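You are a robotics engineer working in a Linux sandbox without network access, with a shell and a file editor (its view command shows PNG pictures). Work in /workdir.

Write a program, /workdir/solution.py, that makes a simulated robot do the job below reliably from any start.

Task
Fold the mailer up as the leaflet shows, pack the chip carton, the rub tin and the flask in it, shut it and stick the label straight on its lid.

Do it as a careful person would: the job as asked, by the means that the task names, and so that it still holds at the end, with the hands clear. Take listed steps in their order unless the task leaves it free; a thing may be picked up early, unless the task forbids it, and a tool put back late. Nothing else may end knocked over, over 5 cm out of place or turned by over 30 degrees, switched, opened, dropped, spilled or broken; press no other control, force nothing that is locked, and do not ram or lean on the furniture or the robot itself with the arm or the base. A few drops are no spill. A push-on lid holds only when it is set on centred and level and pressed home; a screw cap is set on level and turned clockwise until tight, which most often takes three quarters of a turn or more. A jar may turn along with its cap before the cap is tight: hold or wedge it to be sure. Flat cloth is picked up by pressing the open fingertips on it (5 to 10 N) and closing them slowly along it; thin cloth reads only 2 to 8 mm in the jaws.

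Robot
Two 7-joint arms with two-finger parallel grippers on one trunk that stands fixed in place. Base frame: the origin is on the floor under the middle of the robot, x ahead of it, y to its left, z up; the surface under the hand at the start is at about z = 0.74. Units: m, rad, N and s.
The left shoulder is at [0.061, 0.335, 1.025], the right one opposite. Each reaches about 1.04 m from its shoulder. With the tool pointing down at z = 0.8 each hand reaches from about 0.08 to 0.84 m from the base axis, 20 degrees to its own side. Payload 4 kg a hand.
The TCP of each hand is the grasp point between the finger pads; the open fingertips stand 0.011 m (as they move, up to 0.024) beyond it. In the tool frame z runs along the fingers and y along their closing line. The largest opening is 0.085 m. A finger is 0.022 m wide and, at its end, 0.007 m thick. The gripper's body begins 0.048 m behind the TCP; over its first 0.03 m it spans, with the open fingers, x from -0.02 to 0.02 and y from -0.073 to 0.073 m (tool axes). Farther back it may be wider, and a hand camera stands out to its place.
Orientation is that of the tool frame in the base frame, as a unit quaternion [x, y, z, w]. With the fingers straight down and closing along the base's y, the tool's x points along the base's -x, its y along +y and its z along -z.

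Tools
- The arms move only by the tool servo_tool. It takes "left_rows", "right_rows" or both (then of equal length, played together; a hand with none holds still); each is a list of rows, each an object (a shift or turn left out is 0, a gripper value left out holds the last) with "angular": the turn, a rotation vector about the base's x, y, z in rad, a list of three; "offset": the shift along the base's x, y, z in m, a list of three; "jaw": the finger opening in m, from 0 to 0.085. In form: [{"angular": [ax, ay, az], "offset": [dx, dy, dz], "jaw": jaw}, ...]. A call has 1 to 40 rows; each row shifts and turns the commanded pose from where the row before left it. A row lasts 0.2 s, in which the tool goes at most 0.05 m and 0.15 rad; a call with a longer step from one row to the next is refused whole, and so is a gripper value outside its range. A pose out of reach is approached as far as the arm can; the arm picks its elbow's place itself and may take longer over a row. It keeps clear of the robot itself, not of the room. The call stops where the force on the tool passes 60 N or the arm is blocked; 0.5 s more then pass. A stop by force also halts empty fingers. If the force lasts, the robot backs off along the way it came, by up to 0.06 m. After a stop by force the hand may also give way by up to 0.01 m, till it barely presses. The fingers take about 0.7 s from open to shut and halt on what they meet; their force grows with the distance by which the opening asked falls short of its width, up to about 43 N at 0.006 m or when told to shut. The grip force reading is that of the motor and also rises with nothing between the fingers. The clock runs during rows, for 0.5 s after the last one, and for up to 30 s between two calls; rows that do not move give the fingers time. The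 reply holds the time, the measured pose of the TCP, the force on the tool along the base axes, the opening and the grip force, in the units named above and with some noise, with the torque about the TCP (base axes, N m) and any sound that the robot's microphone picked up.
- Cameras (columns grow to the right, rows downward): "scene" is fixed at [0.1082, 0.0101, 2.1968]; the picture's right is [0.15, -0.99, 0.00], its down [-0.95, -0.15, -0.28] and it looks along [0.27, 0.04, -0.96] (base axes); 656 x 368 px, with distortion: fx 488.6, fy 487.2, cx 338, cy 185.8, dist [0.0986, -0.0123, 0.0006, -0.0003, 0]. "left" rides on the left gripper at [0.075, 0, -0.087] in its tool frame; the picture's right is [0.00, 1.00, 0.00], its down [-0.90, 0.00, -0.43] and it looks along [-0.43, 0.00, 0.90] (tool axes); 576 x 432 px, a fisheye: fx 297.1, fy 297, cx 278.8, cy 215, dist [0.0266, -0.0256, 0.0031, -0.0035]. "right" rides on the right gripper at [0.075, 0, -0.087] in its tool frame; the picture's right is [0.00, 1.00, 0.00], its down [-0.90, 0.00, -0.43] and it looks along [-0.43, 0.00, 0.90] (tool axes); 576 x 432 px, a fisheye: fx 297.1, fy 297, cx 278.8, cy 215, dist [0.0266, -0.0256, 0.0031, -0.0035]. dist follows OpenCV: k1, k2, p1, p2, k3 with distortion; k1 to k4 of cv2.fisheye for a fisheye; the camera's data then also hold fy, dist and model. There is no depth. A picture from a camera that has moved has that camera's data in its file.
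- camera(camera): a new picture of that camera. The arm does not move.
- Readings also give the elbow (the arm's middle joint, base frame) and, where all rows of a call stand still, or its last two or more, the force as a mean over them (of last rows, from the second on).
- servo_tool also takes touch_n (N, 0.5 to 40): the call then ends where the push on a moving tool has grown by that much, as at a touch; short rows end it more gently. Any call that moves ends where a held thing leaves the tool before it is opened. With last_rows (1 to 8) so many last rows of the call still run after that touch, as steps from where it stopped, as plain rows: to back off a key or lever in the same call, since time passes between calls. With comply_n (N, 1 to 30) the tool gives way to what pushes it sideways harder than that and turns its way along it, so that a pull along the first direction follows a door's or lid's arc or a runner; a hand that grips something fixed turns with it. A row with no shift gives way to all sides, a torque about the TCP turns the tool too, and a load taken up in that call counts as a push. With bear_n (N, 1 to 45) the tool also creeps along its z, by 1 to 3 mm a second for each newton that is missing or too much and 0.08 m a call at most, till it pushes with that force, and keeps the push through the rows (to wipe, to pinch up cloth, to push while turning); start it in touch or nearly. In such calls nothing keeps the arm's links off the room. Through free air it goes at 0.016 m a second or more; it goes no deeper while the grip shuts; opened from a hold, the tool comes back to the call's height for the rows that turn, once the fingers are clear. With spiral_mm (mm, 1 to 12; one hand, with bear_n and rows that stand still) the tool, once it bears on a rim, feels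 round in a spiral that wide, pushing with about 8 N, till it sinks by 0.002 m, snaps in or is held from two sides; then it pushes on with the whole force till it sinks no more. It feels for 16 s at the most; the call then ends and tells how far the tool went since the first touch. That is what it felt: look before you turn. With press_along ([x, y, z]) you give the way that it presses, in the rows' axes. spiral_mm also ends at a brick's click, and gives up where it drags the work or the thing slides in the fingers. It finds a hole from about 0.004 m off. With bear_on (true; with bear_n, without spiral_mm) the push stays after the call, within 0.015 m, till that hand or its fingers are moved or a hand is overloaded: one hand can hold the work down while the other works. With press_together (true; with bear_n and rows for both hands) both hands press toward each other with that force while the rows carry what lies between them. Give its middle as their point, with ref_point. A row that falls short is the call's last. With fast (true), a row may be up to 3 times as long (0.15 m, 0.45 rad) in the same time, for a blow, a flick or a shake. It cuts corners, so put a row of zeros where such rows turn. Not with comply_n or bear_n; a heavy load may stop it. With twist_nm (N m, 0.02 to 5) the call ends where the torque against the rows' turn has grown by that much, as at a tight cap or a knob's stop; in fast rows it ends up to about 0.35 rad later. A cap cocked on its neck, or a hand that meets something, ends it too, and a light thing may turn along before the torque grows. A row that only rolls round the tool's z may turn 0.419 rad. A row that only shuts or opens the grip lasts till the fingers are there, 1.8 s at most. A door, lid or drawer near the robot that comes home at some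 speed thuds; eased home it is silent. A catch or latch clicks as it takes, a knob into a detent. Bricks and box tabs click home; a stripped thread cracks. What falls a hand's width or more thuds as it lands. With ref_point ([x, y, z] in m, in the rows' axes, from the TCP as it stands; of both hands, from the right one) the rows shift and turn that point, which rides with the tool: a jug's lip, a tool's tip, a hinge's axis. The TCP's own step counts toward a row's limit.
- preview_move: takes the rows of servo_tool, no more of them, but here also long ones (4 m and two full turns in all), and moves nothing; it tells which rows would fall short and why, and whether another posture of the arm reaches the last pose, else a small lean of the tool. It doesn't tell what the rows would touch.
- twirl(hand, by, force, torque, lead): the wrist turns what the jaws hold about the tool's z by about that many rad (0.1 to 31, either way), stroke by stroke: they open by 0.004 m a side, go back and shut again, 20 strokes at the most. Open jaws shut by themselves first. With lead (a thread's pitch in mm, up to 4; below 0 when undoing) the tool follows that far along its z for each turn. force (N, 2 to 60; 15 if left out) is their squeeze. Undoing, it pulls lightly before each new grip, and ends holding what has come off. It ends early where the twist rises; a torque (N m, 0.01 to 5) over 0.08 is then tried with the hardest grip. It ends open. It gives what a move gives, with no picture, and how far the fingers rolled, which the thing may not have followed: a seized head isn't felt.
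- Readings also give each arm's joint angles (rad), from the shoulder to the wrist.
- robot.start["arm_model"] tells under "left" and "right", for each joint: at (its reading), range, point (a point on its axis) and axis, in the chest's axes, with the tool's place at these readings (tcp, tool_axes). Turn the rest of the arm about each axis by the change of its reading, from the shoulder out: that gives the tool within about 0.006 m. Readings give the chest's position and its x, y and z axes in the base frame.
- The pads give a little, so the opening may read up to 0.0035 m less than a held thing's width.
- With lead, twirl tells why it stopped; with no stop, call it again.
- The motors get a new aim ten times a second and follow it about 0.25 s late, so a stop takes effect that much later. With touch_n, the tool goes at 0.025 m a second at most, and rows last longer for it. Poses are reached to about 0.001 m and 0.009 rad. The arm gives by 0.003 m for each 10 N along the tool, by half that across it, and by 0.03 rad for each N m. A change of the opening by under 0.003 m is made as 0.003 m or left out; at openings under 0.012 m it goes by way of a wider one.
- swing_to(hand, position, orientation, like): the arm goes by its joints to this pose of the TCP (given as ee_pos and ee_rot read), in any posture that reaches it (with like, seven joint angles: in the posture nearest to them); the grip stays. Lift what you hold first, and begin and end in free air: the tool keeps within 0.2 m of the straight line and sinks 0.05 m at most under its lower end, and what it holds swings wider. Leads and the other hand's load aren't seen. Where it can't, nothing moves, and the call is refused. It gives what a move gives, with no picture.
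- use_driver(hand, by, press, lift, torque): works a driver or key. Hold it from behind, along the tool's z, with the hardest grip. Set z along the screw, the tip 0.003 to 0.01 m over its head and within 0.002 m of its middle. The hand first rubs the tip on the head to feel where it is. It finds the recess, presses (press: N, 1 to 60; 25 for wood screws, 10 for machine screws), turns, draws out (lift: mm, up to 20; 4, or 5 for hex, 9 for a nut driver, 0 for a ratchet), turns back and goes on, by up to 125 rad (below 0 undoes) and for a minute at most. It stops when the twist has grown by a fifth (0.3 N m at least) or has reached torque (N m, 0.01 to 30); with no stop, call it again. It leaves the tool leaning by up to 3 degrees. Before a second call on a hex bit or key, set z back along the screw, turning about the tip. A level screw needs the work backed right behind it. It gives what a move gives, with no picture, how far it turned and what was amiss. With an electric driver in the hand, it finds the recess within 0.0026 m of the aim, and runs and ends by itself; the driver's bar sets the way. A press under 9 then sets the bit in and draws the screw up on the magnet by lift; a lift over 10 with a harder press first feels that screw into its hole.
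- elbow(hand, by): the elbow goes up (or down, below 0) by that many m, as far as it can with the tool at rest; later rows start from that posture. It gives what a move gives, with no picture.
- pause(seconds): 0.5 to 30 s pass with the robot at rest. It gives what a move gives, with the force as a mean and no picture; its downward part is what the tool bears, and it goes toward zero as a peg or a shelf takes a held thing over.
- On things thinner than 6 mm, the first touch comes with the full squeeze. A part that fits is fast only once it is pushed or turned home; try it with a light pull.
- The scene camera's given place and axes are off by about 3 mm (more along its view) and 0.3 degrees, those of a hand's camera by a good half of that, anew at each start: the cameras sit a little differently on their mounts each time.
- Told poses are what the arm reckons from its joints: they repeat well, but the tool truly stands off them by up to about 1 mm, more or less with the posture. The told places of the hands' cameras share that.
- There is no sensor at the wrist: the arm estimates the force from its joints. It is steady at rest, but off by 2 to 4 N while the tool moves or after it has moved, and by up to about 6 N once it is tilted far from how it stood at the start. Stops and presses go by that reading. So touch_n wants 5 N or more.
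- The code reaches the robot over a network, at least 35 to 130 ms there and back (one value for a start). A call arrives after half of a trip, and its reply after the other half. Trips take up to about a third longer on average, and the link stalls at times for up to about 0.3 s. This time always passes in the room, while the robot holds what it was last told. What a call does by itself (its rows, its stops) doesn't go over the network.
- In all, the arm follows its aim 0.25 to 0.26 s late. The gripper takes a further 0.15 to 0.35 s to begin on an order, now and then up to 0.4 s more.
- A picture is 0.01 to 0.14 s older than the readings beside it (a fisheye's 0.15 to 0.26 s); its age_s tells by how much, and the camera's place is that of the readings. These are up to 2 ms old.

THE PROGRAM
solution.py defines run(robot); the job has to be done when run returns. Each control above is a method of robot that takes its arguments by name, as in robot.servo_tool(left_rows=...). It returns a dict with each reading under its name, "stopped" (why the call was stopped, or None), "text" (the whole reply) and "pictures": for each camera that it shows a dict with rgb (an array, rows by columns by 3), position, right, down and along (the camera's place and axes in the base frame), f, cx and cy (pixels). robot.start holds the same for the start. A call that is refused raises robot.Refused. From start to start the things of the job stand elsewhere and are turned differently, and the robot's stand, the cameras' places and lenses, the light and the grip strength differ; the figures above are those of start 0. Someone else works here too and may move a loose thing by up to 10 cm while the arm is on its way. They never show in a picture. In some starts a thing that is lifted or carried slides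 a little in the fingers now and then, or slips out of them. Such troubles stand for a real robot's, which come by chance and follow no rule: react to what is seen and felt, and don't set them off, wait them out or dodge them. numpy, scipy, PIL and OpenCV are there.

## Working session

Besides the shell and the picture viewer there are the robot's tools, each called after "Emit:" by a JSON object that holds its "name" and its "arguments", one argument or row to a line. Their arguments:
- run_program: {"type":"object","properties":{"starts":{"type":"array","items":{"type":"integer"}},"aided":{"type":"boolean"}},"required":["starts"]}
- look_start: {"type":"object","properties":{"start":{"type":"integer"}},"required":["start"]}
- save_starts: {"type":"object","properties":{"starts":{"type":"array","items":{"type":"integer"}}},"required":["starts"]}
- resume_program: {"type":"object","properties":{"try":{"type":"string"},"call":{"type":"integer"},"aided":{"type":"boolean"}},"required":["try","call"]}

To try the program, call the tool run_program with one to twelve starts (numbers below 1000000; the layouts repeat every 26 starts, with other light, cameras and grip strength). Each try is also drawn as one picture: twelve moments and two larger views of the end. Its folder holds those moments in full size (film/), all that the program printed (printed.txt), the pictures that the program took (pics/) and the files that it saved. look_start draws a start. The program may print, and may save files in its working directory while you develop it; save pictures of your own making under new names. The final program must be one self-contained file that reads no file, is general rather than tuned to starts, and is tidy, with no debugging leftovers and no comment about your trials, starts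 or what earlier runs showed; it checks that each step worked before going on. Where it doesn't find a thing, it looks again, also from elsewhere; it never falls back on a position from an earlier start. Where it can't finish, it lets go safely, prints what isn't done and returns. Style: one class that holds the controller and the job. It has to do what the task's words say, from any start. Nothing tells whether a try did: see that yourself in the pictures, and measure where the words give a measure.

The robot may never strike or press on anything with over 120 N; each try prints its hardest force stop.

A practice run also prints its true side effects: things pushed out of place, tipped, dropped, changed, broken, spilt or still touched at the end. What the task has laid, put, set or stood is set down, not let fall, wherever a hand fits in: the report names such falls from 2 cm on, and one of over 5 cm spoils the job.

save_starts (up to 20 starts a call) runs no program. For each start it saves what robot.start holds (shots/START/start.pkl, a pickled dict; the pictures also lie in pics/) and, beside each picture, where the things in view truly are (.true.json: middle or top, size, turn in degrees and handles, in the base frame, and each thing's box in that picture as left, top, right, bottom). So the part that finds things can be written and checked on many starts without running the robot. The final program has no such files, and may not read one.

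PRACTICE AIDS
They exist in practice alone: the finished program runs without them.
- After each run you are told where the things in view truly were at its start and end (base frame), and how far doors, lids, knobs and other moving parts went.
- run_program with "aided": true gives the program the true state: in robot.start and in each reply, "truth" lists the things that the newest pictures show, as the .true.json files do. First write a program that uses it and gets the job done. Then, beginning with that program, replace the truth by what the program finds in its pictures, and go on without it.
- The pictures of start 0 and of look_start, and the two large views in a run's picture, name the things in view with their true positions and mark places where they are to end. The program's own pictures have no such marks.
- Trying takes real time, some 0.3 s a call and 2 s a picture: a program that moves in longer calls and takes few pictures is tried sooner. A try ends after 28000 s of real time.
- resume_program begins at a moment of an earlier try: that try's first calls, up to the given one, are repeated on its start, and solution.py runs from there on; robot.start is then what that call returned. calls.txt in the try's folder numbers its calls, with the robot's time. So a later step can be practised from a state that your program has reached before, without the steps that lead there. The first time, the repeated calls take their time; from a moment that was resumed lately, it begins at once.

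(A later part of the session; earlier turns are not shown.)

```bash
cd /workdir; ls; ls dev runs | head -80; wc -l dev/*; cat dev/core.py
```

```text
dev
geo.py
pics
runs
shots
solution.py
start0
dev:
base0.py
core.py
mk.sh
ops.py
swv.py
util.py

runs:
003_start0
004_start0
005_start8
006_start8
007_start8
008_start8
009_start8
010_start8
011_start17
012_start17
013_start17
014_start17
015_start17
016_start17
017_start17
018_start17
019_start17
020_start17
021_start17
022_start17
023_start17
024_start17
   26 dev/base0.py
  326 dev/core.py
    2 dev/mk.sh
   44 dev/ops.py
   25 dev/swv.py
   23 dev/util.py
  446 total
import time, pickle
import numpy as np
import cv2
from scipy.spatial.transform import Rotation as Rot
np.set_printoptions(precision=4,suppress=True,linewidth=200)

HANDS = ("left", "right")
X, Y, Z = np.eye(3)
LIMITS = np.array([3.054, 2.199, 3.054, 2.53, 3.054, 2.042, 3.054])
LOG=open('log.txt','w')
def log(*a):
    print(*a,file=LOG,flush=True)

def fmt(v,n): return ','.join('%.*f'%(n,x) for x in v)
def turn(axis, degrees):
    return Rot.from_rotvec(np.radians(degrees) * np.asarray(axis, float)).as_matrix()

def unit(v):
    v = np.asarray(v, float)
    return v / np.linalg.norm(v)

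def down(yaw=0.0):
    return turn(Z, yaw) @ np.diag([-1.0, 1.0, -1.0])

def tool(z, x):
    z = unit(z); x = unit(np.asarray(x) - z * np.dot(x, z))
    return np.column_stack([x, np.cross(z, x), z])

def tip_length(jaw):
    return 0.011 + 0.93 * (np.sqrt(0.0571 ** 2 - (0.0376 - (0.085 - jaw) / 2) ** 2) - 0.043)

def posture(hand, p, R, swivel, flip=1):
    s = 1.0 if hand == "right" else -1.0
    S = np.array([0.06, -0.33 * s, 1.025])
    d = p - 0.3096 * R[:, 2] - S
    D = np.linalg.norm(d); L1, L2 = 0.4208, 0.3143
    if D > L1 + L2 - 0.004 or D<0.2: return None
    n = d / D
    up = unit(Z - n * n[2]); out = s * np.cross(n, up)
    a = (L1 ** 2 - L2 ** 2 + D * D) / (2 * D)
    E = a * n + np.sqrt(L1 ** 2 - a * a) * (np.cos(swivel) * up + np.sin(swivel) * out)
    a1, a2 = np.arctan2(E[1], E[0]), np.arccos(E[2] / L1)
    M = Rot.from_euler("ZY", [a1, a2]).as_matrix()
    b = M.T @ (d - E) / L2
    a3, a4 = np.arctan2(b[1], b[0]), np.arccos(np.clip(b[2], -1, 1))
    M = M @ Rot.from_euler("ZY", [a3, a4]).as_matrix()
    W = M.T @ R @ np.diag([-1.0, -1.0, 1.0])
    a6 = flip * np.arccos(np.clip(W[2, 2], -1, 1))
    a5, a7 = np.arctan2(flip * W[1, 2], flip * W[0, 2]), np.arctan2(flip * W[2, 1], -flip * W[2, 0])
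    return np.array([s * a1, a2, -s * a3, a4, -s * a5, a6, -s * a7])

class Core:
    def __init__(self, robot):
        self.robot = robot
        self.now = robot.start
        self.aim = {h: self.pose(h) for h in HANDS}
        self.jaw = {h: self.now[h + "_opening"] for h in HANDS}
        self.T={}
        self.note(robot.start)
        self.frame()

    def note(self, r):
        for t in r.get('truth',[]): self.T[t['name'].replace('mailer ','')]=t

    def angles(self):
        return ' '.join('%s=%d'%(''.join(w[0] for w in n.split()),round(t['now'])) for n,t in sorted(self.T.items()) if 'now' in t and abs(t['now'])>1)+self.shift()

    def pose(self, hand):
        return np.array(self.now[hand + "_ee_pos"]), Rot.from_quat(self.now[hand + "_ee_rot"]).as_matrix()

    def force(self, hand):
        return np.array(self.now[hand + "_contact_force"])

    def swivel(self, hand):
        s = 1.0 if hand == "right" else -1.0
        p,R=self.pose(hand); S = np.array([0.06, -0.33 * s, 1.025])
        n=unit(p - 0.3096 * R[:, 2] - S); up = unit(Z - n * n[2]); out = s * np.cross(n, up)
        e=np.array(self.now[hand+'_elbow'])-S
        return np.arctan2(e@out,e@up)

    def report(self, tag, hands):
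        r=self.now; self.note(r)
        extra=[l for l in r['text'].split('\n') if not l.startswith(('stopped','left_','right_','chest','time','left joints','right joints','stops so'))]
        log('%.1f'%r['time'],tag,*['%s(%s) e(%s) F(%s)'%(h[0],fmt(self.local(h)*1000,0),fmt(self.M.T@(self.pose(h)[0]-self.aim[h][0])*1000,1),fmt(self.M.T@self.force(h),0))+(' o%.1f'%(r[h+'_opening']*1000) if r[h+'_opening']>0.0005 else '') for h in hands],('TOUCH' if 'as much as was asked' in (r['stopped'] or '') else (r['stopped'] or '').split(';')[0][8:120]),*extra,'|',self.angles())

    def rows(self, hand, path, speed, spin):
        """path: list of (p,R[,jaw])"""
        p0, R0 = self.aim[hand]; out = []
        for w in path:
            p, R = np.asarray(w[0], float), w[1]
            d, a = p - p0, Rot.from_matrix(R @ R0.T).as_rotvec()
            n = max(1, int(np.ceil(max(np.linalg.norm(d) / (0.2 * speed), np.linalg.norm(a) / (0.2 * spin)) - 1e-6)))
            for i in range(n):
                row = dict(offset=(d / n).tolist(), angular=(a / n).tolist())
                if len(w) > 2 and w[2] is not None: row["jaw"] = float(w[2]); self.jaw[hand]=w[2]
                out.append(row)
            p0, R0 = p, R
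        return out, (p0, R0)

    def move(self, speed=0.22, spin=0.7, tag='', left=None, right=None, **kw):
        rows = {}
        for h, path in (("left", left), ("right", right)):
            if path: rows[h], self.aim[h] = self.rows(h, path, speed, spin)
        n = max(map(len, rows.values()))
        for h in rows: rows[h] += [{"offset":[0,0,0]}] * (n - len(rows[h]))
        for i in range(0, n, 40):
            self.now = self.robot.servo_tool(**{h + "_rows": r[i:i + 40] for h, r in rows.items()}, **kw)
            open('q.txt','a').write(repr((tag,{h:r[i:i+40] for h,r in rows.items()},{k:v for k,v in self.now.items() if k.endswith(('angles','ee_pos','ee_rot','stopped'))}))+'\n')
            bad = self.now["stopped"] or "out of reach" in self.now["text"]
            if bad: break
        self.report(tag, list(rows))
        if 'out of reach' in self.now['text']: raise RuntimeError('reach')
        if bad or 'bear_n' in kw or 'comply_n' in kw:
            for h in rows: self.aim[h] = self.pose(h)
        return not bad

    def go(self, hand, p=None, R=None, jaw=None, **kw):
        p0,R0=self.aim[hand]
        return self.move(**{hand:[(p0 if p is None else p,R0 if R is None else R,jaw)]},**kw)

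    def swing(self, hand, p, R, swivel=0.5, flip=1):
        q = posture(hand, np.asarray(p), R, swivel, flip)
        self.now = self.robot.swing_to(hand=hand, position=list(map(float,p)), orientation=Rot.from_matrix(R).as_quat().tolist(), like=q.tolist())
        self.aim[hand] = (np.asarray(p,float), R)
        self.report('swing', [hand])

    def pic(self, c):
        r=self.robot.camera(camera=c); self.note(r)
        return r['pictures'][c]

    def frame(self):
        m=self.T['mailer']; self.C=np.array(m['centre']); self.C[2]=0.74
        self.yaw=m['yaw']; self.M=turn(Z,m['yaw']); self.U,self.V=self.M[:,0],self.M[:,1]
    def at(self,u,v,w=0.0):
        return self.C+self.M@np.array([u,v,w])
    def tcp(self, tip, R, jaw=0.0):
        return (np.asarray(tip)-R[:,2]*tip_length(jaw), R)

    def settle(self, hand, n=1):
        for _ in range(n):
            p,R=self.aim[hand]; e=p-self.pose(hand)[0]
            if np.linalg.norm(e)<0.0004: break
            self.now=self.robot.servo_tool(**{hand+'_rows':[dict(offset=e.tolist())]}); self.report('settle',[hand])

    def local(self,h):
        p,R=self.pose(h); return self.M.T@(p+R[:,2]*tip_length(self.now[h+'_opening'])-self.C)
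    def shift(self):
        m=self.T['mailer']; d=self.M.T@(np.array(m['centre'])-self.C-[0,0,0.001])*1000; a=(m['yaw']-self.yaw+180)%360-180
        return ' M(%s) y%d t%d'%(fmt(d,0),a,m['tilt']) if np.abs(d).max()>1.1 or a or m['tilt'] else ''
    def hold(self,hand,n=15,on=True):
        self.now=self.robot.servo_tool(**{hand+'_rows':[dict(offset=[0,0,0])]*10},bear_n=n,bear_on=on,press_along=[0,0,-1]); self.report('hold',[hand]); self.aim[hand]=self.pose(hand)

    def travel(self, hand, p, R, jaw=None, top=1.0, tag='travel', go=True):
        p0,R0=self.aim[hand]; p=np.asarray(p,float)
        top=max(top,0.0)
        a=np.r_[p0[:2],max(p0[2],top)]; b=np.r_[p[:2],max(p[2],top)]
        ax=np.cross(R0[:,2],R[:,2]); ang=np.arctan2(np.linalg.norm(ax),R0[:,2]@R[:,2]); ax=ax/(np.linalg.norm(ax)+1e-12)
        D=(Rot.from_rotvec(ax*ang).as_matrix()@R0).T@R; roll=np.arctan2(D[1,0],D[0,0])
        q7=self.now[hand+'_joint angles'][6]; best=None
        for r in (roll,roll-2*np.pi,roll+2*np.pi):
            n=max(2,int(abs(r)/0.28)+1,int(np.linalg.norm(b-a)/0.08)+1)
            path=[(a+(b-a)*t,Rot.from_rotvec(ax*ang*t).as_matrix()@R0@turn(Z,np.degrees(r*t))) for t in np.linspace(0,1,n+1)]
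            qs=[posture(hand,*w,0.55) for w in path]
            j=np.unwrap([q7]+[q[6] for q in qs if q is not None])
            if best is None or abs(j[-1])<best[0]: best=(abs(j[-1]),path,j)
        path=[w+(jaw,) for w in best[1]]+[(p,R,jaw)]
        if not go: return path
        self.move(**{hand:path},tag=tag+' j7 %.2f'%best[2][-1])
        log('    q',self.now[hand+'_joint angles'],'sw%d'%np.degrees(self.swivel(hand)))
    def frame(self):
        m=self.T['mailer']; self.C=np.array(m['centre']); self.C[2]=0.74
        self.yaw=m['yaw']
        ref={'right outer wall':(0.0983,0),'left outer wall':(-0.0983,0),'front wall':(0,-0.059),'back wall':(0,0.059)}
        self.M=turn(Z,m['yaw']); self.U,self.V=self.M[:,0],self.M[:,1]
    def drag(self,hand,xy,yaw,sign=1):
        self.frame(); R=tool(-Z,sign*self.V)
        self.travel(hand,*self.tcp(self.at(0,0,0.012),R,0.085),0.085,top=0.9)
        self.hold(hand,12,on=False)
        p=self.aim[hand][0]; d=(yaw-self.yaw+180)%360-180
        self.go(hand,np.r_[xy,p[2]],turn(Z,d)@R,speed=0.1,spin=0.5,tag='drag',bear_n=12)
        self.go(hand,self.aim[hand][0]+0.03*Z); self.frame(); log('at',self.C,self.yaw)
    def hook(self,hand,point,out,tilt,jaw,side):
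        """pose with the inner tip edge of the outer finger at point; out: horizontal outward; side: camera direction"""
        z=-Z*np.cos(np.radians(tilt))-out*np.sin(np.radians(tilt)); R=tool(z,side)
        y=out*np.cos(np.radians(tilt))-Z*np.sin(np.radians(tilt))
        return (np.asarray(point)-y*jaw/2-z*tip_length(jaw),R,jaw)
    def lean(self,d,deg): return -Z*np.cos(np.radians(deg))-d*np.sin(np.radians(deg))
    def prise(self,h,hinge,out,r,side,to=40,press=0.005,jaw=0.03,tilt=5):
        """friction lift of a flat flap; hinge at table level"""
        def P(th,pr,dz=0.0):
            t=np.radians(th); return self.hook(h,hinge+(r-pr)*(out*np.cos(t)+Z*np.sin(t))+Z*dz,out,tilt,jaw,side)
        self.travel(h,*P(0,-0.005,0.008),top=0.86)
        self.go(h,self.aim[h][0]-0.012*Z,speed=0.02,touch_n=6,tag='touch')
        z0=self.aim[h][0][2]-P(0,0)[0][2]+0.0002; log('z0',z0)
        self.move(**{h:[P(0,-0.004,z0),P(0,press,z0)]},speed=0.03,tag='press')
        self.move(**{h:[P(th,press,z0) for th in np.arange(4,to+1,4)]},speed=0.04,tag='prise')
        self.move(**{h:[P(th,press,z0) for th in np.arange(to,to-25,-4)]+[P(to-24,-0.012,z0)]},speed=0.06,tag='off')
    def sweep(self,h,hinge,out,r,side,t0,t1,tilt=20,jaw=0.03,depth=0.018,tag='sweep',start=True):
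        """push a flap with the pad of the outer finger"""
        ph=np.radians(tilt); upf=Z*np.cos(ph)+out*np.sin(ph)
        def P(th):
            t=np.radians(th); e=out*np.cos(t)+Z*np.sin(t); n=out*np.sin(t)-Z*np.cos(t)
            d=min(depth,max(0.0,(r*np.sin(t)-0.004)*0.7))
            c=hinge+0.0015*Z+0.0015*n+r*e
            return self.hook(h,c-d*(upf if th+tilt<90 else e),out,tilt,jaw,side)
        path=[P(th) for th in np.linspace(t0,t1,int(abs(t1-t0)/6)+2)]
        if start:
            a=path[0]; path=[(a[0]+out*0.008+Z*0.02,)+a[1:],(a[0]+out*0.008,)+a[1:]]+path
        self.move(**{h:path},speed=0.06,tag=tag)

    def grab(self,h,hinge,out,r,R,t0,t1,depth=0.028,jaw=0.03,top=0.0):
        """slide the lower finger under a raised flap, lift the flap into line with the fingers, shut"""
        e=lambda th: out*np.cos(np.radians(th))+Z*np.sin(np.radians(th))
        m=lambda th: e(th+90)
        def P(th,d,j=jaw):
            tip=hinge+0.0015*Z+r*e(th)-0.0015*m(th)-d*e(t1)
            return (tip+m(t1)*j/2-R[:,2]*tip_length(j),R,j)
        a=P(t0,0.003)
        self.travel(h,a[0]+out*0.012+Z*0.03,R,jaw,top=top)
        path=[(a[0]+out*0.012,R),a]+[P(t0+(t1-t0)*t,0.003+(depth-0.003)*t) for t in np.linspace(0,1,7)[1:]]
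        self.move(**{h:path},speed=0.06,tag='grab')
        p=P(t1,depth,0.003)[0]
        self.move(**{h:[(p,R,0.0)]},speed=0.03,tag='pinch')
    def pause(self,s,h='left'):
        self.now=self.robot.pause(seconds=s); self.report('pause',[h])
    def shove(self,h,hinge,out,r,side,t0,t1,tilt=10,depth=0.02,tag='shove',start=True,speed=0.08,top=0):
        """push a flap with the back of the shut fingers"""
        def P(th):
            ph=np.radians(np.interp(th,[90,130],[tilt,0])); upf=Z*np.cos(ph)+out*np.sin(ph); y=out*np.cos(ph)-Z*np.sin(ph)
            R=tool(-upf,side)
            t=np.radians(th); e=out*np.cos(t)+Z*np.sin(t); n=out*np.sin(t)-Z*np.cos(t)
            d=min(depth,max(0.0,(r*np.sin(t)-0.004)*0.7)) if th<90 else depth
            c=hinge+0.0015*Z+0.0015*n+r*e
            if t+ph<np.pi/2: tip=c-d*upf+0.012*y
            else:
                a=c-d*e+0.007*y; b=c-d*e+0.012*y-0.005*upf
                tip=a if a@n>b@n else b
            return (tip+upf*tip_length(0),R,0.0)
        path=[P(th) for th in np.linspace(t0,t1,int(abs(t1-t0)/6)+2)]
        if start:
            a=path[0]; self.travel(h,a[0]+out*0.01+Z*0.04,a[1],0.0,top=top); path=[(a[0]+out*0.01,)+a[1:]]+path
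        self.move(**{h:path},speed=speed,tag=tag)
    def note(self, r):
        if 'truth' not in r: return
        for t in self.T.values(): t['old']=True
        for t in r['truth']: self.T[t['name'].replace('mailer ','')]=dict(t)
        if hasattr(self,'V'):
            for w,sg in (('back',1),('front',-1)):
                if self.T.get(w+' wall',{'old':1}).get('old'):
                    for n in ('left %s ear'%w,'right %s ear'%w):
                        t=self.T.get(n)
                        if t and not t.get('old'):
                            a=np.array(t['axis']); th=np.degrees(np.arctan2(a[2],sg*a@self.V))%180
                            self.T[w+' wall']=dict(now=th if th<175 else 0)
    def angles(self):
        ab=lambda n:''.join(w[0] for w in n.split())
        return ' '.join('%s=%d%s'%(ab(n),round(t['now']),'?'*t.get('old',0)) for n,t in sorted(self.T.items()) if 'now' in t and abs(t['now'])>1.5)+self.shift()
    def shove(self,h,hinge,out,r,side,t0,t1,tilt=10,depth=0.02,tag='shove',start=True,speed=0.08,top=0,cant=0,go=True):
        """push a flap with the back of the shut fingers"""
        def P(th):
            k=np.interp(th,[90,135],[1,0]); ph=np.radians(tilt*k); upf=Z*np.cos(ph)+out*np.sin(ph); y=out*np.cos(ph)-Z*np.sin(ph)
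            R=turn(y,cant*k)@tool(-upf,side)
            t=np.radians(th); e=out*np.cos(t)+Z*np.sin(t); n=out*np.sin(t)-Z*np.cos(t)
            d=min(depth,max(0.0,(r*np.sin(t)-0.004)*0.7)) if th<90 else depth
            c=hinge+0.0015*Z+0.0015*n+r*e
            if t+ph<np.pi/2: tip=c-d*upf+0.012*y
            else:
                a=c-d*e+0.007*y; b=c-d*e+0.012*y-0.005*upf
                tip=a if a@n>b@n else b
            return (tip-R[:,2]*tip_length(0),R,0.0)
        path=[P(th) for th in np.linspace(t0,t1,int(abs(t1-t0)/6)+2)]
        if not go: return path
        if start:
            a=path[0]; self.travel(h,a[0]+out*0.01+Z*0.04,a[1],0.0,top=top); path=[(a[0]+out*0.01,)+a[1:]]+path
        self.move(**{h:path},speed=speed,tag=tag)
    def fork(self,hinge,o,q,R,eps,rho=0.038,wide=0.05):
        """pose that holds a flap at eps about hinge; o: where the flat flap points, q: outward normal of its wall"""
        t=np.radians(eps); e=o*np.cos(t)-q*np.sin(t); n=q*np.cos(t)+o*np.sin(t)
        y=R[:,1]*np.sign(R[:,1]@q); z=R[:,2]; x=R[:,0]
        corners=[a*x-b*y-d*z for a in (-0.011,0.011) for b,d in ((0,0),(0.007,0),(0.012,0.005))]
        c=min(corners,key=lambda k:k@n+1e-3*k@e)
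        tip=hinge+rho*e+0.0015*n-c
        tip=tip+np.cross(o,q)*((hinge-tip)@np.cross(o,q))
        need=(0.002-(tip-hinge)@q+0.011*abs(x@q))/(y@q)
        jaw=float(np.clip(need if eps>80 else max(need,wide),0.0,0.085))
        return (tip+y*jaw/2-z*tip_length(jaw),R,jaw)
    def prise(self,h,hinge,out,r,side,to=44,push=12,tilt=3):
        """friction lift of a flat flap with the back of the shut fingers; hinge at table level"""
        R=tool(self.lean(out,tilt),side)
        def P(th,pr,dz=0.0):
            t=np.radians(th); return self.tcp(hinge+(r-pr)*(out*np.cos(t)+Z*np.sin(t))+Z*dz+0.007*out,R)+(0.0,)
        self.travel(h,*P(0,-0.006,0.008),top=0.86)
        self.go(h,self.aim[h][0]-0.012*Z,speed=0.02,touch_n=6,tag='touch')
        z0=self.aim[h][0][2]-P(0,0)[0][2]+0.0002; log('z0',z0)
        self.move(**{h:[P(0,-0.001,z0)]},speed=0.03,tag='near')
        rows=[dict(offset=[0,0,0])]*7; pts=[P(th,0)[0] for th in [0,2,4,6,9,12,15]+list(np.arange(19,to+1,4))]
        rows=rows+[dict(offset=(b-a).tolist()) for a,b in zip(pts,pts[1:])]
        self.now=self.robot.servo_tool(**{h+'_rows':rows},bear_n=push,press_along=(-out*np.cos(0.3)-Z*0.0).tolist()); self.report('prise',[h]); self.aim[h]=self.pose(h)
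        p=self.aim[h][0]
        self.move(**{h:[(p+P(th,0)[0]-pts[-1],R) for th in np.linspace(to,to/2,5)]+[(p+P(to/2,-0.014)[0]-pts[-1],R)]},speed=0.06,tag='off')
    def sync(self,h): self.aim[h]=(self.pose(h)[0],self.aim[h][1])
    def prise(self,h,hinge,out,r,side,to=44,push=12,tilt=3):
        """friction lift of a flat flap with the back of the shut fingers; hinge at table level"""
        R=tool(self.lean(out,tilt),side)
        def P(th,pr,dz=0.0):
            t=np.radians(th); return self.tcp(hinge+(r-pr)*(out*np.cos(t)+Z*np.sin(t))+Z*dz+0.007*out,R)+(0.0,)
        self.travel(h,*P(0,-0.005,0.006),top=0.86); self.sync(h)
        self.go(h,self.aim[h][0]-0.008*Z,speed=0.02,touch_n=6,tag='touch')
        z0=max(0.0003,self.aim[h][0][2]-P(0,0)[0][2]+0.0002); log('z0',z0)
        f0=self.force(h)@out; pr=0.003
        self.move(**{h:[P(0,-0.004,z0),P(0,pr,z0)]},speed=0.03,tag='press')
        for _ in range(4):
            lack=push-(self.force(h)@out-f0)
            if lack<1.5: break
            pr+=min(0.004,lack/2200); self.move(**{h:[P(0,pr,z0)]},speed=0.03,tag='press')
        self.move(**{h:[P(th,pr,z0) for th in np.arange(4,to+1,4)]},speed=0.04,tag='prise')
        self.move(**{h:[P(th,pr,z0) for th in np.linspace(to,to/2,5)]+[P(to/2,-0.012,z0)]},speed=0.06,tag='off')
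    def hold(self,hand,n=15,on=False):
        self.sync(hand)
        self.go(hand,self.aim[hand][0]-0.02*Z,speed=0.025,touch_n=7,tag='touch')
        for _ in range(3):
            lack=n-self.force(hand)[2]
            if lack<3: break
            self.go(hand,self.aim[hand][0]-Z*lack/3500,speed=0.03,tag='hold')
    def unhold(self,h,up=0.04):
        p=self.pose(h)[0]; self.go(h,self.aim[h][0]+Z*(up+max(0,p[2]-self.aim[h][0][2])),tag='unhold'); self.sync(h)
```

```bash
cd /workdir; cat dev/ops.py dev/mk.sh dev/util.py dev/swv.py; cat geo.py
```

```text
def hold_base(c,h,u,v,lean=0,n=30,cam=-1):
    R=turn(c.U,lean)@tool(-Z,cam*c.V)
    c.travel(h,*c.tcp(c.at(u,v,0.012),R,0.085),0.085,top=0.9); c.hold(h,n)
def walls(c):
    U,V=c.U,c.V; h='left'
    hold_base(c,'right',0.025,0.03,0,32,1)
    hinge=c.at(0.025,-0.059,0)
    c.prise(h,hinge,-V,0.0703,U,push=13)
    c.go(h,c.aim[h][0]+0.05*Z)
    c.frame(); hinge=c.at(-0.095,0.092,0)
    hold_base(c,'right',0.035,0.03,0) if 0 else None
    c.prise(h,hinge,-U,0.054,V,push=9)
    g=np.radians(28)
    def ear(th,ep): return turn(U,th)@turn(V,ep)
    R0=tool(U*np.cos(g)-V*np.sin(g),V)
    c.grab(h,c.at(-0.095,0.088,0),-U,0.054,ear(0,55)@R0,16,55)
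    c.unhold('right')
    R=tool(c.lean(U,10),U)
    c.travel('right',*c.tcp(c.at(0.195,0.0,0.016),R,0.085),0.085,top=0.8)
    c.hold('right',36)
    H=c.at(-0.095,0.059,0.0015); rel=ear(0,55).T@(c.aim[h][0]-H)
    def G(th,ep): return (H+ear(th,ep)@rel,ear(th,ep)@R0)
    def ep(th): return np.interp(th,[0,20,85,200],[55,55,0,0])
    c.move(left=[G(t,ep(t)) for t in np.arange(5,126,5)],speed=0.08,spin=0.6,tag='stroke')
    c.pause(3)
    c.move(left=[G(t,0) for t in np.arange(120,64,-5)],speed=0.06,spin=0.6,tag='back')
    c.go(h,jaw=0.03,tag='open')
    c.go(h,c.aim[h][0]-c.aim[h][1][:,2]*0.07,tag='up')
    hinge=c.at(0.01,0.059,0); kw=dict(tilt=25,depth=0.0,cant=-30)
    a=c.shove(h,hinge,V,0.062,U,65,66,go=False,**kw)[0]
    c.move(left=[(a[0]+0.06*V-0.2*U,)+a[1:],(a[0]+0.06*V,)+a[1:]],tag='behind')
    for a,b in ((65,100),(100,130),(130,150),(150,156)): c.shove(h,hinge,V,0.062,U,a,b,start=False,tag='to%d'%b,**kw)
    c.pause(5)
    c.shove(h,hinge,V,0.062,U,156,80,start=False,tag='back',**kw)
    c.move(left=[(c.aim[h][0]+0.03*V,c.aim[h][1]),(c.aim[h][0]+0.03*V-0.21*U,c.aim[h][1])],tag='away')
    c.pic('left')
    c.move(left=[(c.at(-0.24,-0.08,0.13),tool(-Z,U))],tag='round')
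    hinge=c.at(0.0,-0.059,0); kw=dict(tilt=15,depth=0.014)
    c.shove(h,hinge,-V,0.0703,U,15,100,top=0.85,**kw)
    for a,b in ((100,130),(130,150),(150,156)): c.shove(h,hinge,-V,0.0703,U,a,b,start=False,tag='to%d'%b,**kw)
    c.pause(5)
    c.shove(h,hinge,-V,0.0703,U,156,75,start=False,tag='back',**kw)
    c.go(h,c.aim[h][0]+0.06*Z,tag='up')
    c.pic('left'); c.pic('scene'); c.report('end',['left'])
#!/bin/bash
cat /workdir/dev/core.py /workdir/dev/ops.py - > /workdir/solution.py
import numpy as np, cv2, json, pickle
from PIL import Image
def load(png):
    d=json.load(open(png[:-4]+'.json')); d={k:(np.array(v) if isinstance(v,list) else v) for k,v in d.items()}
    d['rgb']=np.array(Image.open(png).convert('RGB')); return d
def project(pic,P):
    P=np.asarray(P,float); Q=P-pic['position']
    x,y,z=Q@pic['right'],Q@pic['down'],Q@pic['along']
    k=pic.get('dist',np.zeros(5))
    if pic.get('model')=='fisheye':
        r=np.hypot(x,y)+1e-12; t=np.arctan2(r,z); t2=t*t
        s=t*(1+t2*(k[0]+t2*(k[1]+t2*(k[2]+t2*k[3]))))/r
        u,v=x*s,y*s
    else:
        a,b=x/z,y/z; r2=a*a+b*b; s=1+r2*(k[0]+r2*(k[1]+r2*k[4]))
        u=a*s+2*k[2]*a*b+k[3]*(r2+2*a*a); v=b*s+k[2]*(r2+2*b*b)+2*k[3]*a*b
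    return np.stack([pic['f']*u+pic['cx'],pic.get('fy',pic['f'])*v+pic['cy']],-1)
def rect(pic,o,ex,ey,w,h,res):
    """plane view: centre o, picture right ex, picture down ey"""
    u=(np.arange(int(w/res))+.5)*res-w/2; v=(np.arange(int(h/res))+.5)*res-h/2
    P=np.asarray(o)+u[None,:,None]*np.asarray(ex)+v[:,None,None]*np.asarray(ey)
    m=project(pic,P).astype(np.float32)
    return cv2.remap(pic['rgb'],m[...,0],m[...,1],cv2.INTER_CUBIC)
exec(open('/workdir/dev/core.py').read())
import sys
model=pickle.load(open('/workdir/shots/0/start.pkl','rb'))['arm_model']
def fk(hand,q):
    m=model[hand]; R,t=np.eye(3),np.array([0,0,1.025]); P=[];A=[]
    for at,p,a,qi in zip(m['at'],m['point'],m['axis'],q):
        p,a=np.array(p),unit(a); P.append(R@p+t); A.append(R@a)
        Ri=Rot.from_rotvec(a*(qi-at)).as_matrix(); t=t+R@(p-Ri@p); R=R@Ri
    p=R@m['tcp']+t; P=np.array(P);A=np.array(A)
    return p,R@np.array(m['tool_axes']).T,np.vstack([np.cross(A,p-P).T,A.T]),P
def sw(hand,q):
    p,R,J,P=fk(hand,q); s=1 if hand=='right' else -1; S=np.array([0.06,-0.33*s,1.025]); n=unit(P[5]-S); up=unit(Z-n*n[2]); e=P[3]-S
    return np.degrees(np.arctan2(e@(s*np.cross(n,up)),e@up))
prev=pickle.load(open(f'/workdir/shots/{sys.argv[2]}/start.pkl','rb'))
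for l in open(sys.argv[1]):
    tag,rows,r=eval(l)
    for h in rows:
        q=np.array(prev[h+'_joint angles']); q0=q.copy(); p,R,J,P=fk(h,q)
        for row in rows[h]:
            p=p+row['offset']; R=Rot.from_rotvec(row.get('angular',[0,0,0])).as_matrix()@R
            for _ in range(4):
                p1,R1,J,P=fk(h,q); e=np.r_[p-p1,Rot.from_matrix(R@R1.T).as_rotvec()]; q=q+np.linalg.pinv(J)@e*0.6
        q1=r[h+'_joint angles']
        if len(rows[h])>3: print(tag[:6],h,len(rows[h]),'sw %.0f -> %.0f pinv %.0f'%(sw(h,q0),sw(h,q1),sw(h,q)),np.round(q1,2))
    prev=r
import json,numpy as np,collections
R=collections.defaultdict(list)
for s in range(26):
    T={}
    for c in ['scene','left','right']:
        for t in json.load(open(f'shots/{s}/pics/000_{c}.true.json'))['things']: T[t['name']]=t
    m=T['mailer']; c=np.array(m['centre'])
    # fit yaw from pivots
    a=np.radians(m['yaw']); M=np.array([[np.cos(a),np.sin(a),0],[-np.sin(a),np.cos(a),0],[0,0,1]])
    for n,t in T.items():
        if 'moves' in t:
            h=M@(np.array(t['handles'][0])-c) if 'handles' in t else np.full(3,np.nan)
            R[n].append(np.r_[M@(np.array(t['centre'])-c),M@(np.array(t['pivot'])-c),M@np.array(t['axis']),h,t['shut_open'],t['now']])
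np.set_printoptions(precision=4,suppress=True,linewidth=200)
for n in sorted(R):
    r=np.array(R[n]);m=r.mean(0)
    print(f'{n:28s}',len(r),'c',m[:2],'piv',m[3:5],'ax',m[6:8].round(1),'h',m[9:11],m[12:], 'sd',r[:,3:5].std(0))
```

View /workdir/start0/pics/000_scene.png

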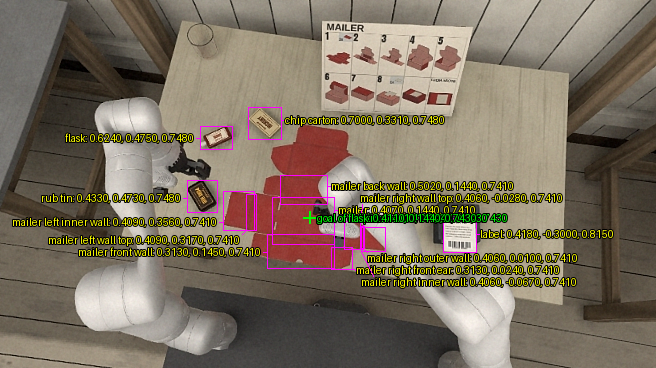

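```bash
cd /workdir; ls pics | head -50; ls runs/023_start17 runs/023_start17/film runs/023_start17/pics; cat runs/023_start17/log.txt | cut -c1-170 | head -70
```

```text
a.png
all0.png
all1.png
all2.png
grip.png
grip2.png
runs/023_start17:
calls.txt
film
film.png
log.txt
pics
printed.txt
q.txt
solution.py

runs/023_start17/film:
00_0s.png
01_11s.png
02_17s.png
03_29s.png
04_42s.png
05_60s.png
06_67s.png
07_78s.png
08_91s.png
09_102s.png
10_111s.png
11_116s.png

runs/023_start17/pics:
000_left.json
000_left.png
000_right.json
000_right.png
000_scene.json
000_scene.png
050_left.json
050_left.png
063_left.json
063_left.png
064_scene.json
064_scene.png
2.8 travel j7 2.22 r(-0,30,11) e(-0.4,-0.3,-0.7) F(-1,-1,-0) o85.1  | 
    q [0.475, 1.005, -0.387, 1.283, 0.25, 1.051, 2.356] sw20
5.4 hold r(-1,30,4) e(-1.2,0.3,-8.8) F(6,-11,40) o86.1  | 
10.0 travel j7 -0.19 l(-31,-143,8) e(-0.7,-0.3,0.3) F(1,1,0)  | 
    q [0.799, 0.607, -0.161, 2.157, 0.374, 0.38, 0.22] sw6
11.2 touch l(-30,-143,-4) e(-0.1,-0.5,0.1) F(1,0,0)  | 
z0 -0.0038000000000000035
12.1 near l(-31,-138,-3) e(-0.8,-0.4,0.7) F(1,-2,-0)  | 
14.5 prise l(-32,-131,-3) e(-1.8,6.2,1.1) F(0,-1,0) in row 9 (right hand): the force on the tool passed its limit at 60 N (the readings are from after the stop) stops so 
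16.5 off l(-32,-158,-19) e(-0.5,-0.4,0.1) F(0,2,-1)  stops so far: 1, the hardest at 60 N |  M(-2,4,0) y0 t0
17.5  l(-31,-158,31) e(0.3,-0.1,0.3) F(-1,1,-2)  stops so far: 1, the hardest at 60 N |  M(-2,4,0) y0 t0
18.4  r(-0,30,33) e(-0.7,3.5,-0.6) F(-0,-0,-0) o85.1  stops so far: 1, the hardest at 60 N | 
20.8 travel j7 2.10 r(33,34,12) e(-2.0,4.2,-0.5) F(-1,-0,-1) o85.1  stops so far: 1, the hardest at 60 N | 
    q [0.485, 0.881, -0.323, 1.538, 0.367, 0.778, 2.241] sw15
23.4 hold r(33,34,2) e(-2.2,4.0,-10.6) F(2,-8,30) o86.1  stops so far: 1, the hardest at 60 N | 
27.4 travel j7 -0.84 l(-163,91,7) e(-1.2,-0.8,-0.6) F(0,0,-0)  stops so far: 1, the hardest at 60 N | 
    q [0.279, 0.745, 0.065, 1.763, -0.166, 0.627, -0.166] sw-1
28.9 touch l(-163,91,1) e(-0.7,-1.4,4.7) F(-0,0,1) TOUCH stops so far: 1, the hardest at 60 N | 
z0 0.0009156668937311483
29.9 near l(-157,93,1) e(-0.3,0.7,-0.4) F(-1,-0,0)  stops so far: 1, the hardest at 60 N | 
34.5 prise l(-140,93,38) e(16.9,0.9,37.5) F(-7,0,1)  stops so far: 1, the hardest at 60 N | lbe=44
36.5 off l(-160,92,26) e(3.1,-0.6,-0.9) F(1,0,-2)  stops so far: 1, the hardest at 60 N | lbe=19
39.1 travel j7 0.02 l(-142,87,50) e(2.9,-0.5,-1.5) F(-0,2,1) o30.0  stops so far: 1, the hardest at 60 N | lbe=19
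    q [-0.171, 1.066, -0.243, 1.236, -0.374, 1.379, 0.253] sw13
41.8 grab l(-97,88,29) e(1.7,-0.5,-1.5) F(-6,2,0) o30.4  stops so far: 1, the hardest at 60 N | lbe=56
43.0 pinch l(-108,88,21) e(1.6,0.5,-2.1) F(-3,3,2) o2.9  stops so far: 1, the hardest at 60 N | lbe=55 M(-1,1,0) y-1 t0
43.8  r(34,33,26) e(1.1,-0.9,-15.7) F(0,-1,-0) o85.1  stops so far: 1, the hardest at 60 N | lbe=54 M(2,2,1) y0 t0
51.8 travel j7 -2.41 r(196,-2,4) e(1.0,-1.8,-8.6) F(1,-4,16) o86.1  stops so far: 1, the hardest at 60 N | lbe=54 M(2,2,1) y0 t0
    q [0.703, 0.792, 0.634, 1.997, -1.023, 0.726, -0.857] sw-23
54.4 hold r(196,-2,3) e(1.0,-1.6,-9.0) F(0,-8,39) o86.1  stops so far: 1, the hardest at 60 N | lbe=54 M(2,2,1) y0 t0
60.0 stroke l(-117,43,24) e(3.7,0.3,-0.9) F(3,8,4) o3.2  stops so far: 1, the hardest at 60 N | bw=125 M(2,-0,1) y0 t0
63.6 pause l(-117,42,24) e(3.6,-0.1,-1.0) F(2,7,4) o3.2  stops so far: 1, the hardest at 60 N | bw=125 M(2,-0,1) y1 t0
66.6 back l(-118,70,27) e(3.2,-1.0,-1.0) F(1,-1,4) o3.2  stops so far: 1, the hardest at 60 N | bw=65 M(2,-0,1) y1 t0
68.0 open l(-118,71,28) e(3.3,-0.6,-0.6) F(-0,0,3) o30.0  stops so far: 1, the hardest at 60 N | bw=64 lbe=11 M(2,-0,1) y0 t0
69.8 up l(-180,85,56) e(3.7,0.1,-1.8) F(-2,3,3) o30.0  stops so far: 1, the hardest at 60 N | bw=64 lbe=11 M(2,-0,1) y0 t0
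72.2 behind l(13,155,45) e(3.3,-0.1,-2.6) F(-1,3,-0)  stops so far: 1, the hardest at 60 N | bw=64 lbe=11? M(2,1,1) y0 t0
74.8 to100 l(13,59,53) e(3.2,-0.2,-1.1) F(-1,2,-0)  stops so far: 1, the hardest at 60 N | bw=103 lbe=11 l=2 M(2,1,1) y0 t0
76.8 to130 l(14,33,44) e(3.4,0.7,-0.8) F(-1,4,-0)  stops so far: 1, the hardest at 60 N | bw=130 lbe=4 M(2,1,2) y0 t1
78.5 to150 l(14,20,40) e(3.7,6.6,6.5) F(-1,10,11)  stops so far: 1, the hardest at 60 N | bw=140 lbe=-5 rbe=-5 M(2,1,0) y0 t0
79.7 to156 l(14,17,36) e(3.8,6.6,8.3) F(-2,9,14)  stops so far: 1, the hardest at 60 N | bw=144 lbe=-15 rbe=-14 M(2,1,0) y0 t0
85.3 pause l(14,14,32) e(3.9,3.9,3.8) F(-1,6,9)  stops so far: 1, the hardest at 60 N | bw=149 lbe=-34 rbe=-32 M(2,1,1) y0 t0
88.7 back l(13,79,51) e(3.1,-0.7,-1.6) F(0,1,1)  stops so far: 1, the hardest at 60 N | bw=93 lbe=-4 rbe=-14 M(2,1,1) y0 t0
90.6 away l(-196,109,52) e(3.8,-0.8,-1.1) F(1,2,-0)  stops so far: 1, the hardest at 60 N | bw=87 lbe=-4 rbe=-14 M(2,1,1) y0 t0
92.3 round l(-237,-80,105) e(3.0,-0.2,-1.1) F(1,2,-1)  stops so far: 1, the hardest at 60 N | bw=87 lbe=-4? rbe=-14 M(2,1,1) y0 t0
95.7 travel j7 -0.61 l(4,-146,44) e(3.6,0.1,-1.3) F(0,1,-0)  stops so far: 1, the hardest at 60 N | bw=87 lbe=-4? rbe=-14 M(2,1,1) y0 t0
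    q [0.93, 0.548, -0.264, 2.147, 0.829, 0.517, -0.382] sw9
100.2 shove l(3,-62,48) e(3.1,-0.3,-1.5) F(-0,-1,-0)  stops so far: 1, the hardest at 60 N | bw=87 lbe=-4? rbe=-14 M(2,1,1) y0 t0
102.2 to130 l(3,-36,39) e(3.2,0.1,-1.2) F(1,-1,1)  stops so far: 1, the hardest at 60 N | bw=87 lbe=-4? rbe=-14 M(2,1,1) y0 t0
103.9 to150 l(3,-18,30) e(2.4,-0.0,-1.1) F(-0,-1,1)  stops so far: 1, the hardest at 60 N | bw=87 lbe=-4 rbe=-14 M(2,1,1) y0 t0
105.1 to156 l(3,-15,25) e(3.3,-0.2,-1.0) F(-1,-1,0)  stops so far: 1, the hardest at 60 N | bw=87 lbe=-4 rbe=-14 M(2,1,1) y0 t0
110.7 pause l(3,-15,25) e(3.2,-0.2,-1.1) F(-1,-1,0)  stops so far: 1, the hardest at 60 N | bw=87 lbe=-4 rbe=-14 M(2,1,1) y0 t0
114.3 back l(3,-86,47) e(3.1,-0.1,-1.0) F(-1,2,-1)  stops so far: 1, the hardest at 60 N | bw=87 lbe=-4? rbe=-14 M(2,1,1) y0 t0
115.3 up l(3,-86,106) e(2.8,-0.8,-1.2) F(0,1,-1)  stops so far: 1, the hardest at 60 N | bw=87 lbe=-4? rbe=-14 M(2,1,1) y0 t0
115.3 end l(3,-86,106) e(2.8,-0.8,-1.2) F(0,1,-1)  stops so far: 1, the hardest at 60 N | bw=87 lbe=-4? rbe=-14 M(2,1,1) y0 t0
```

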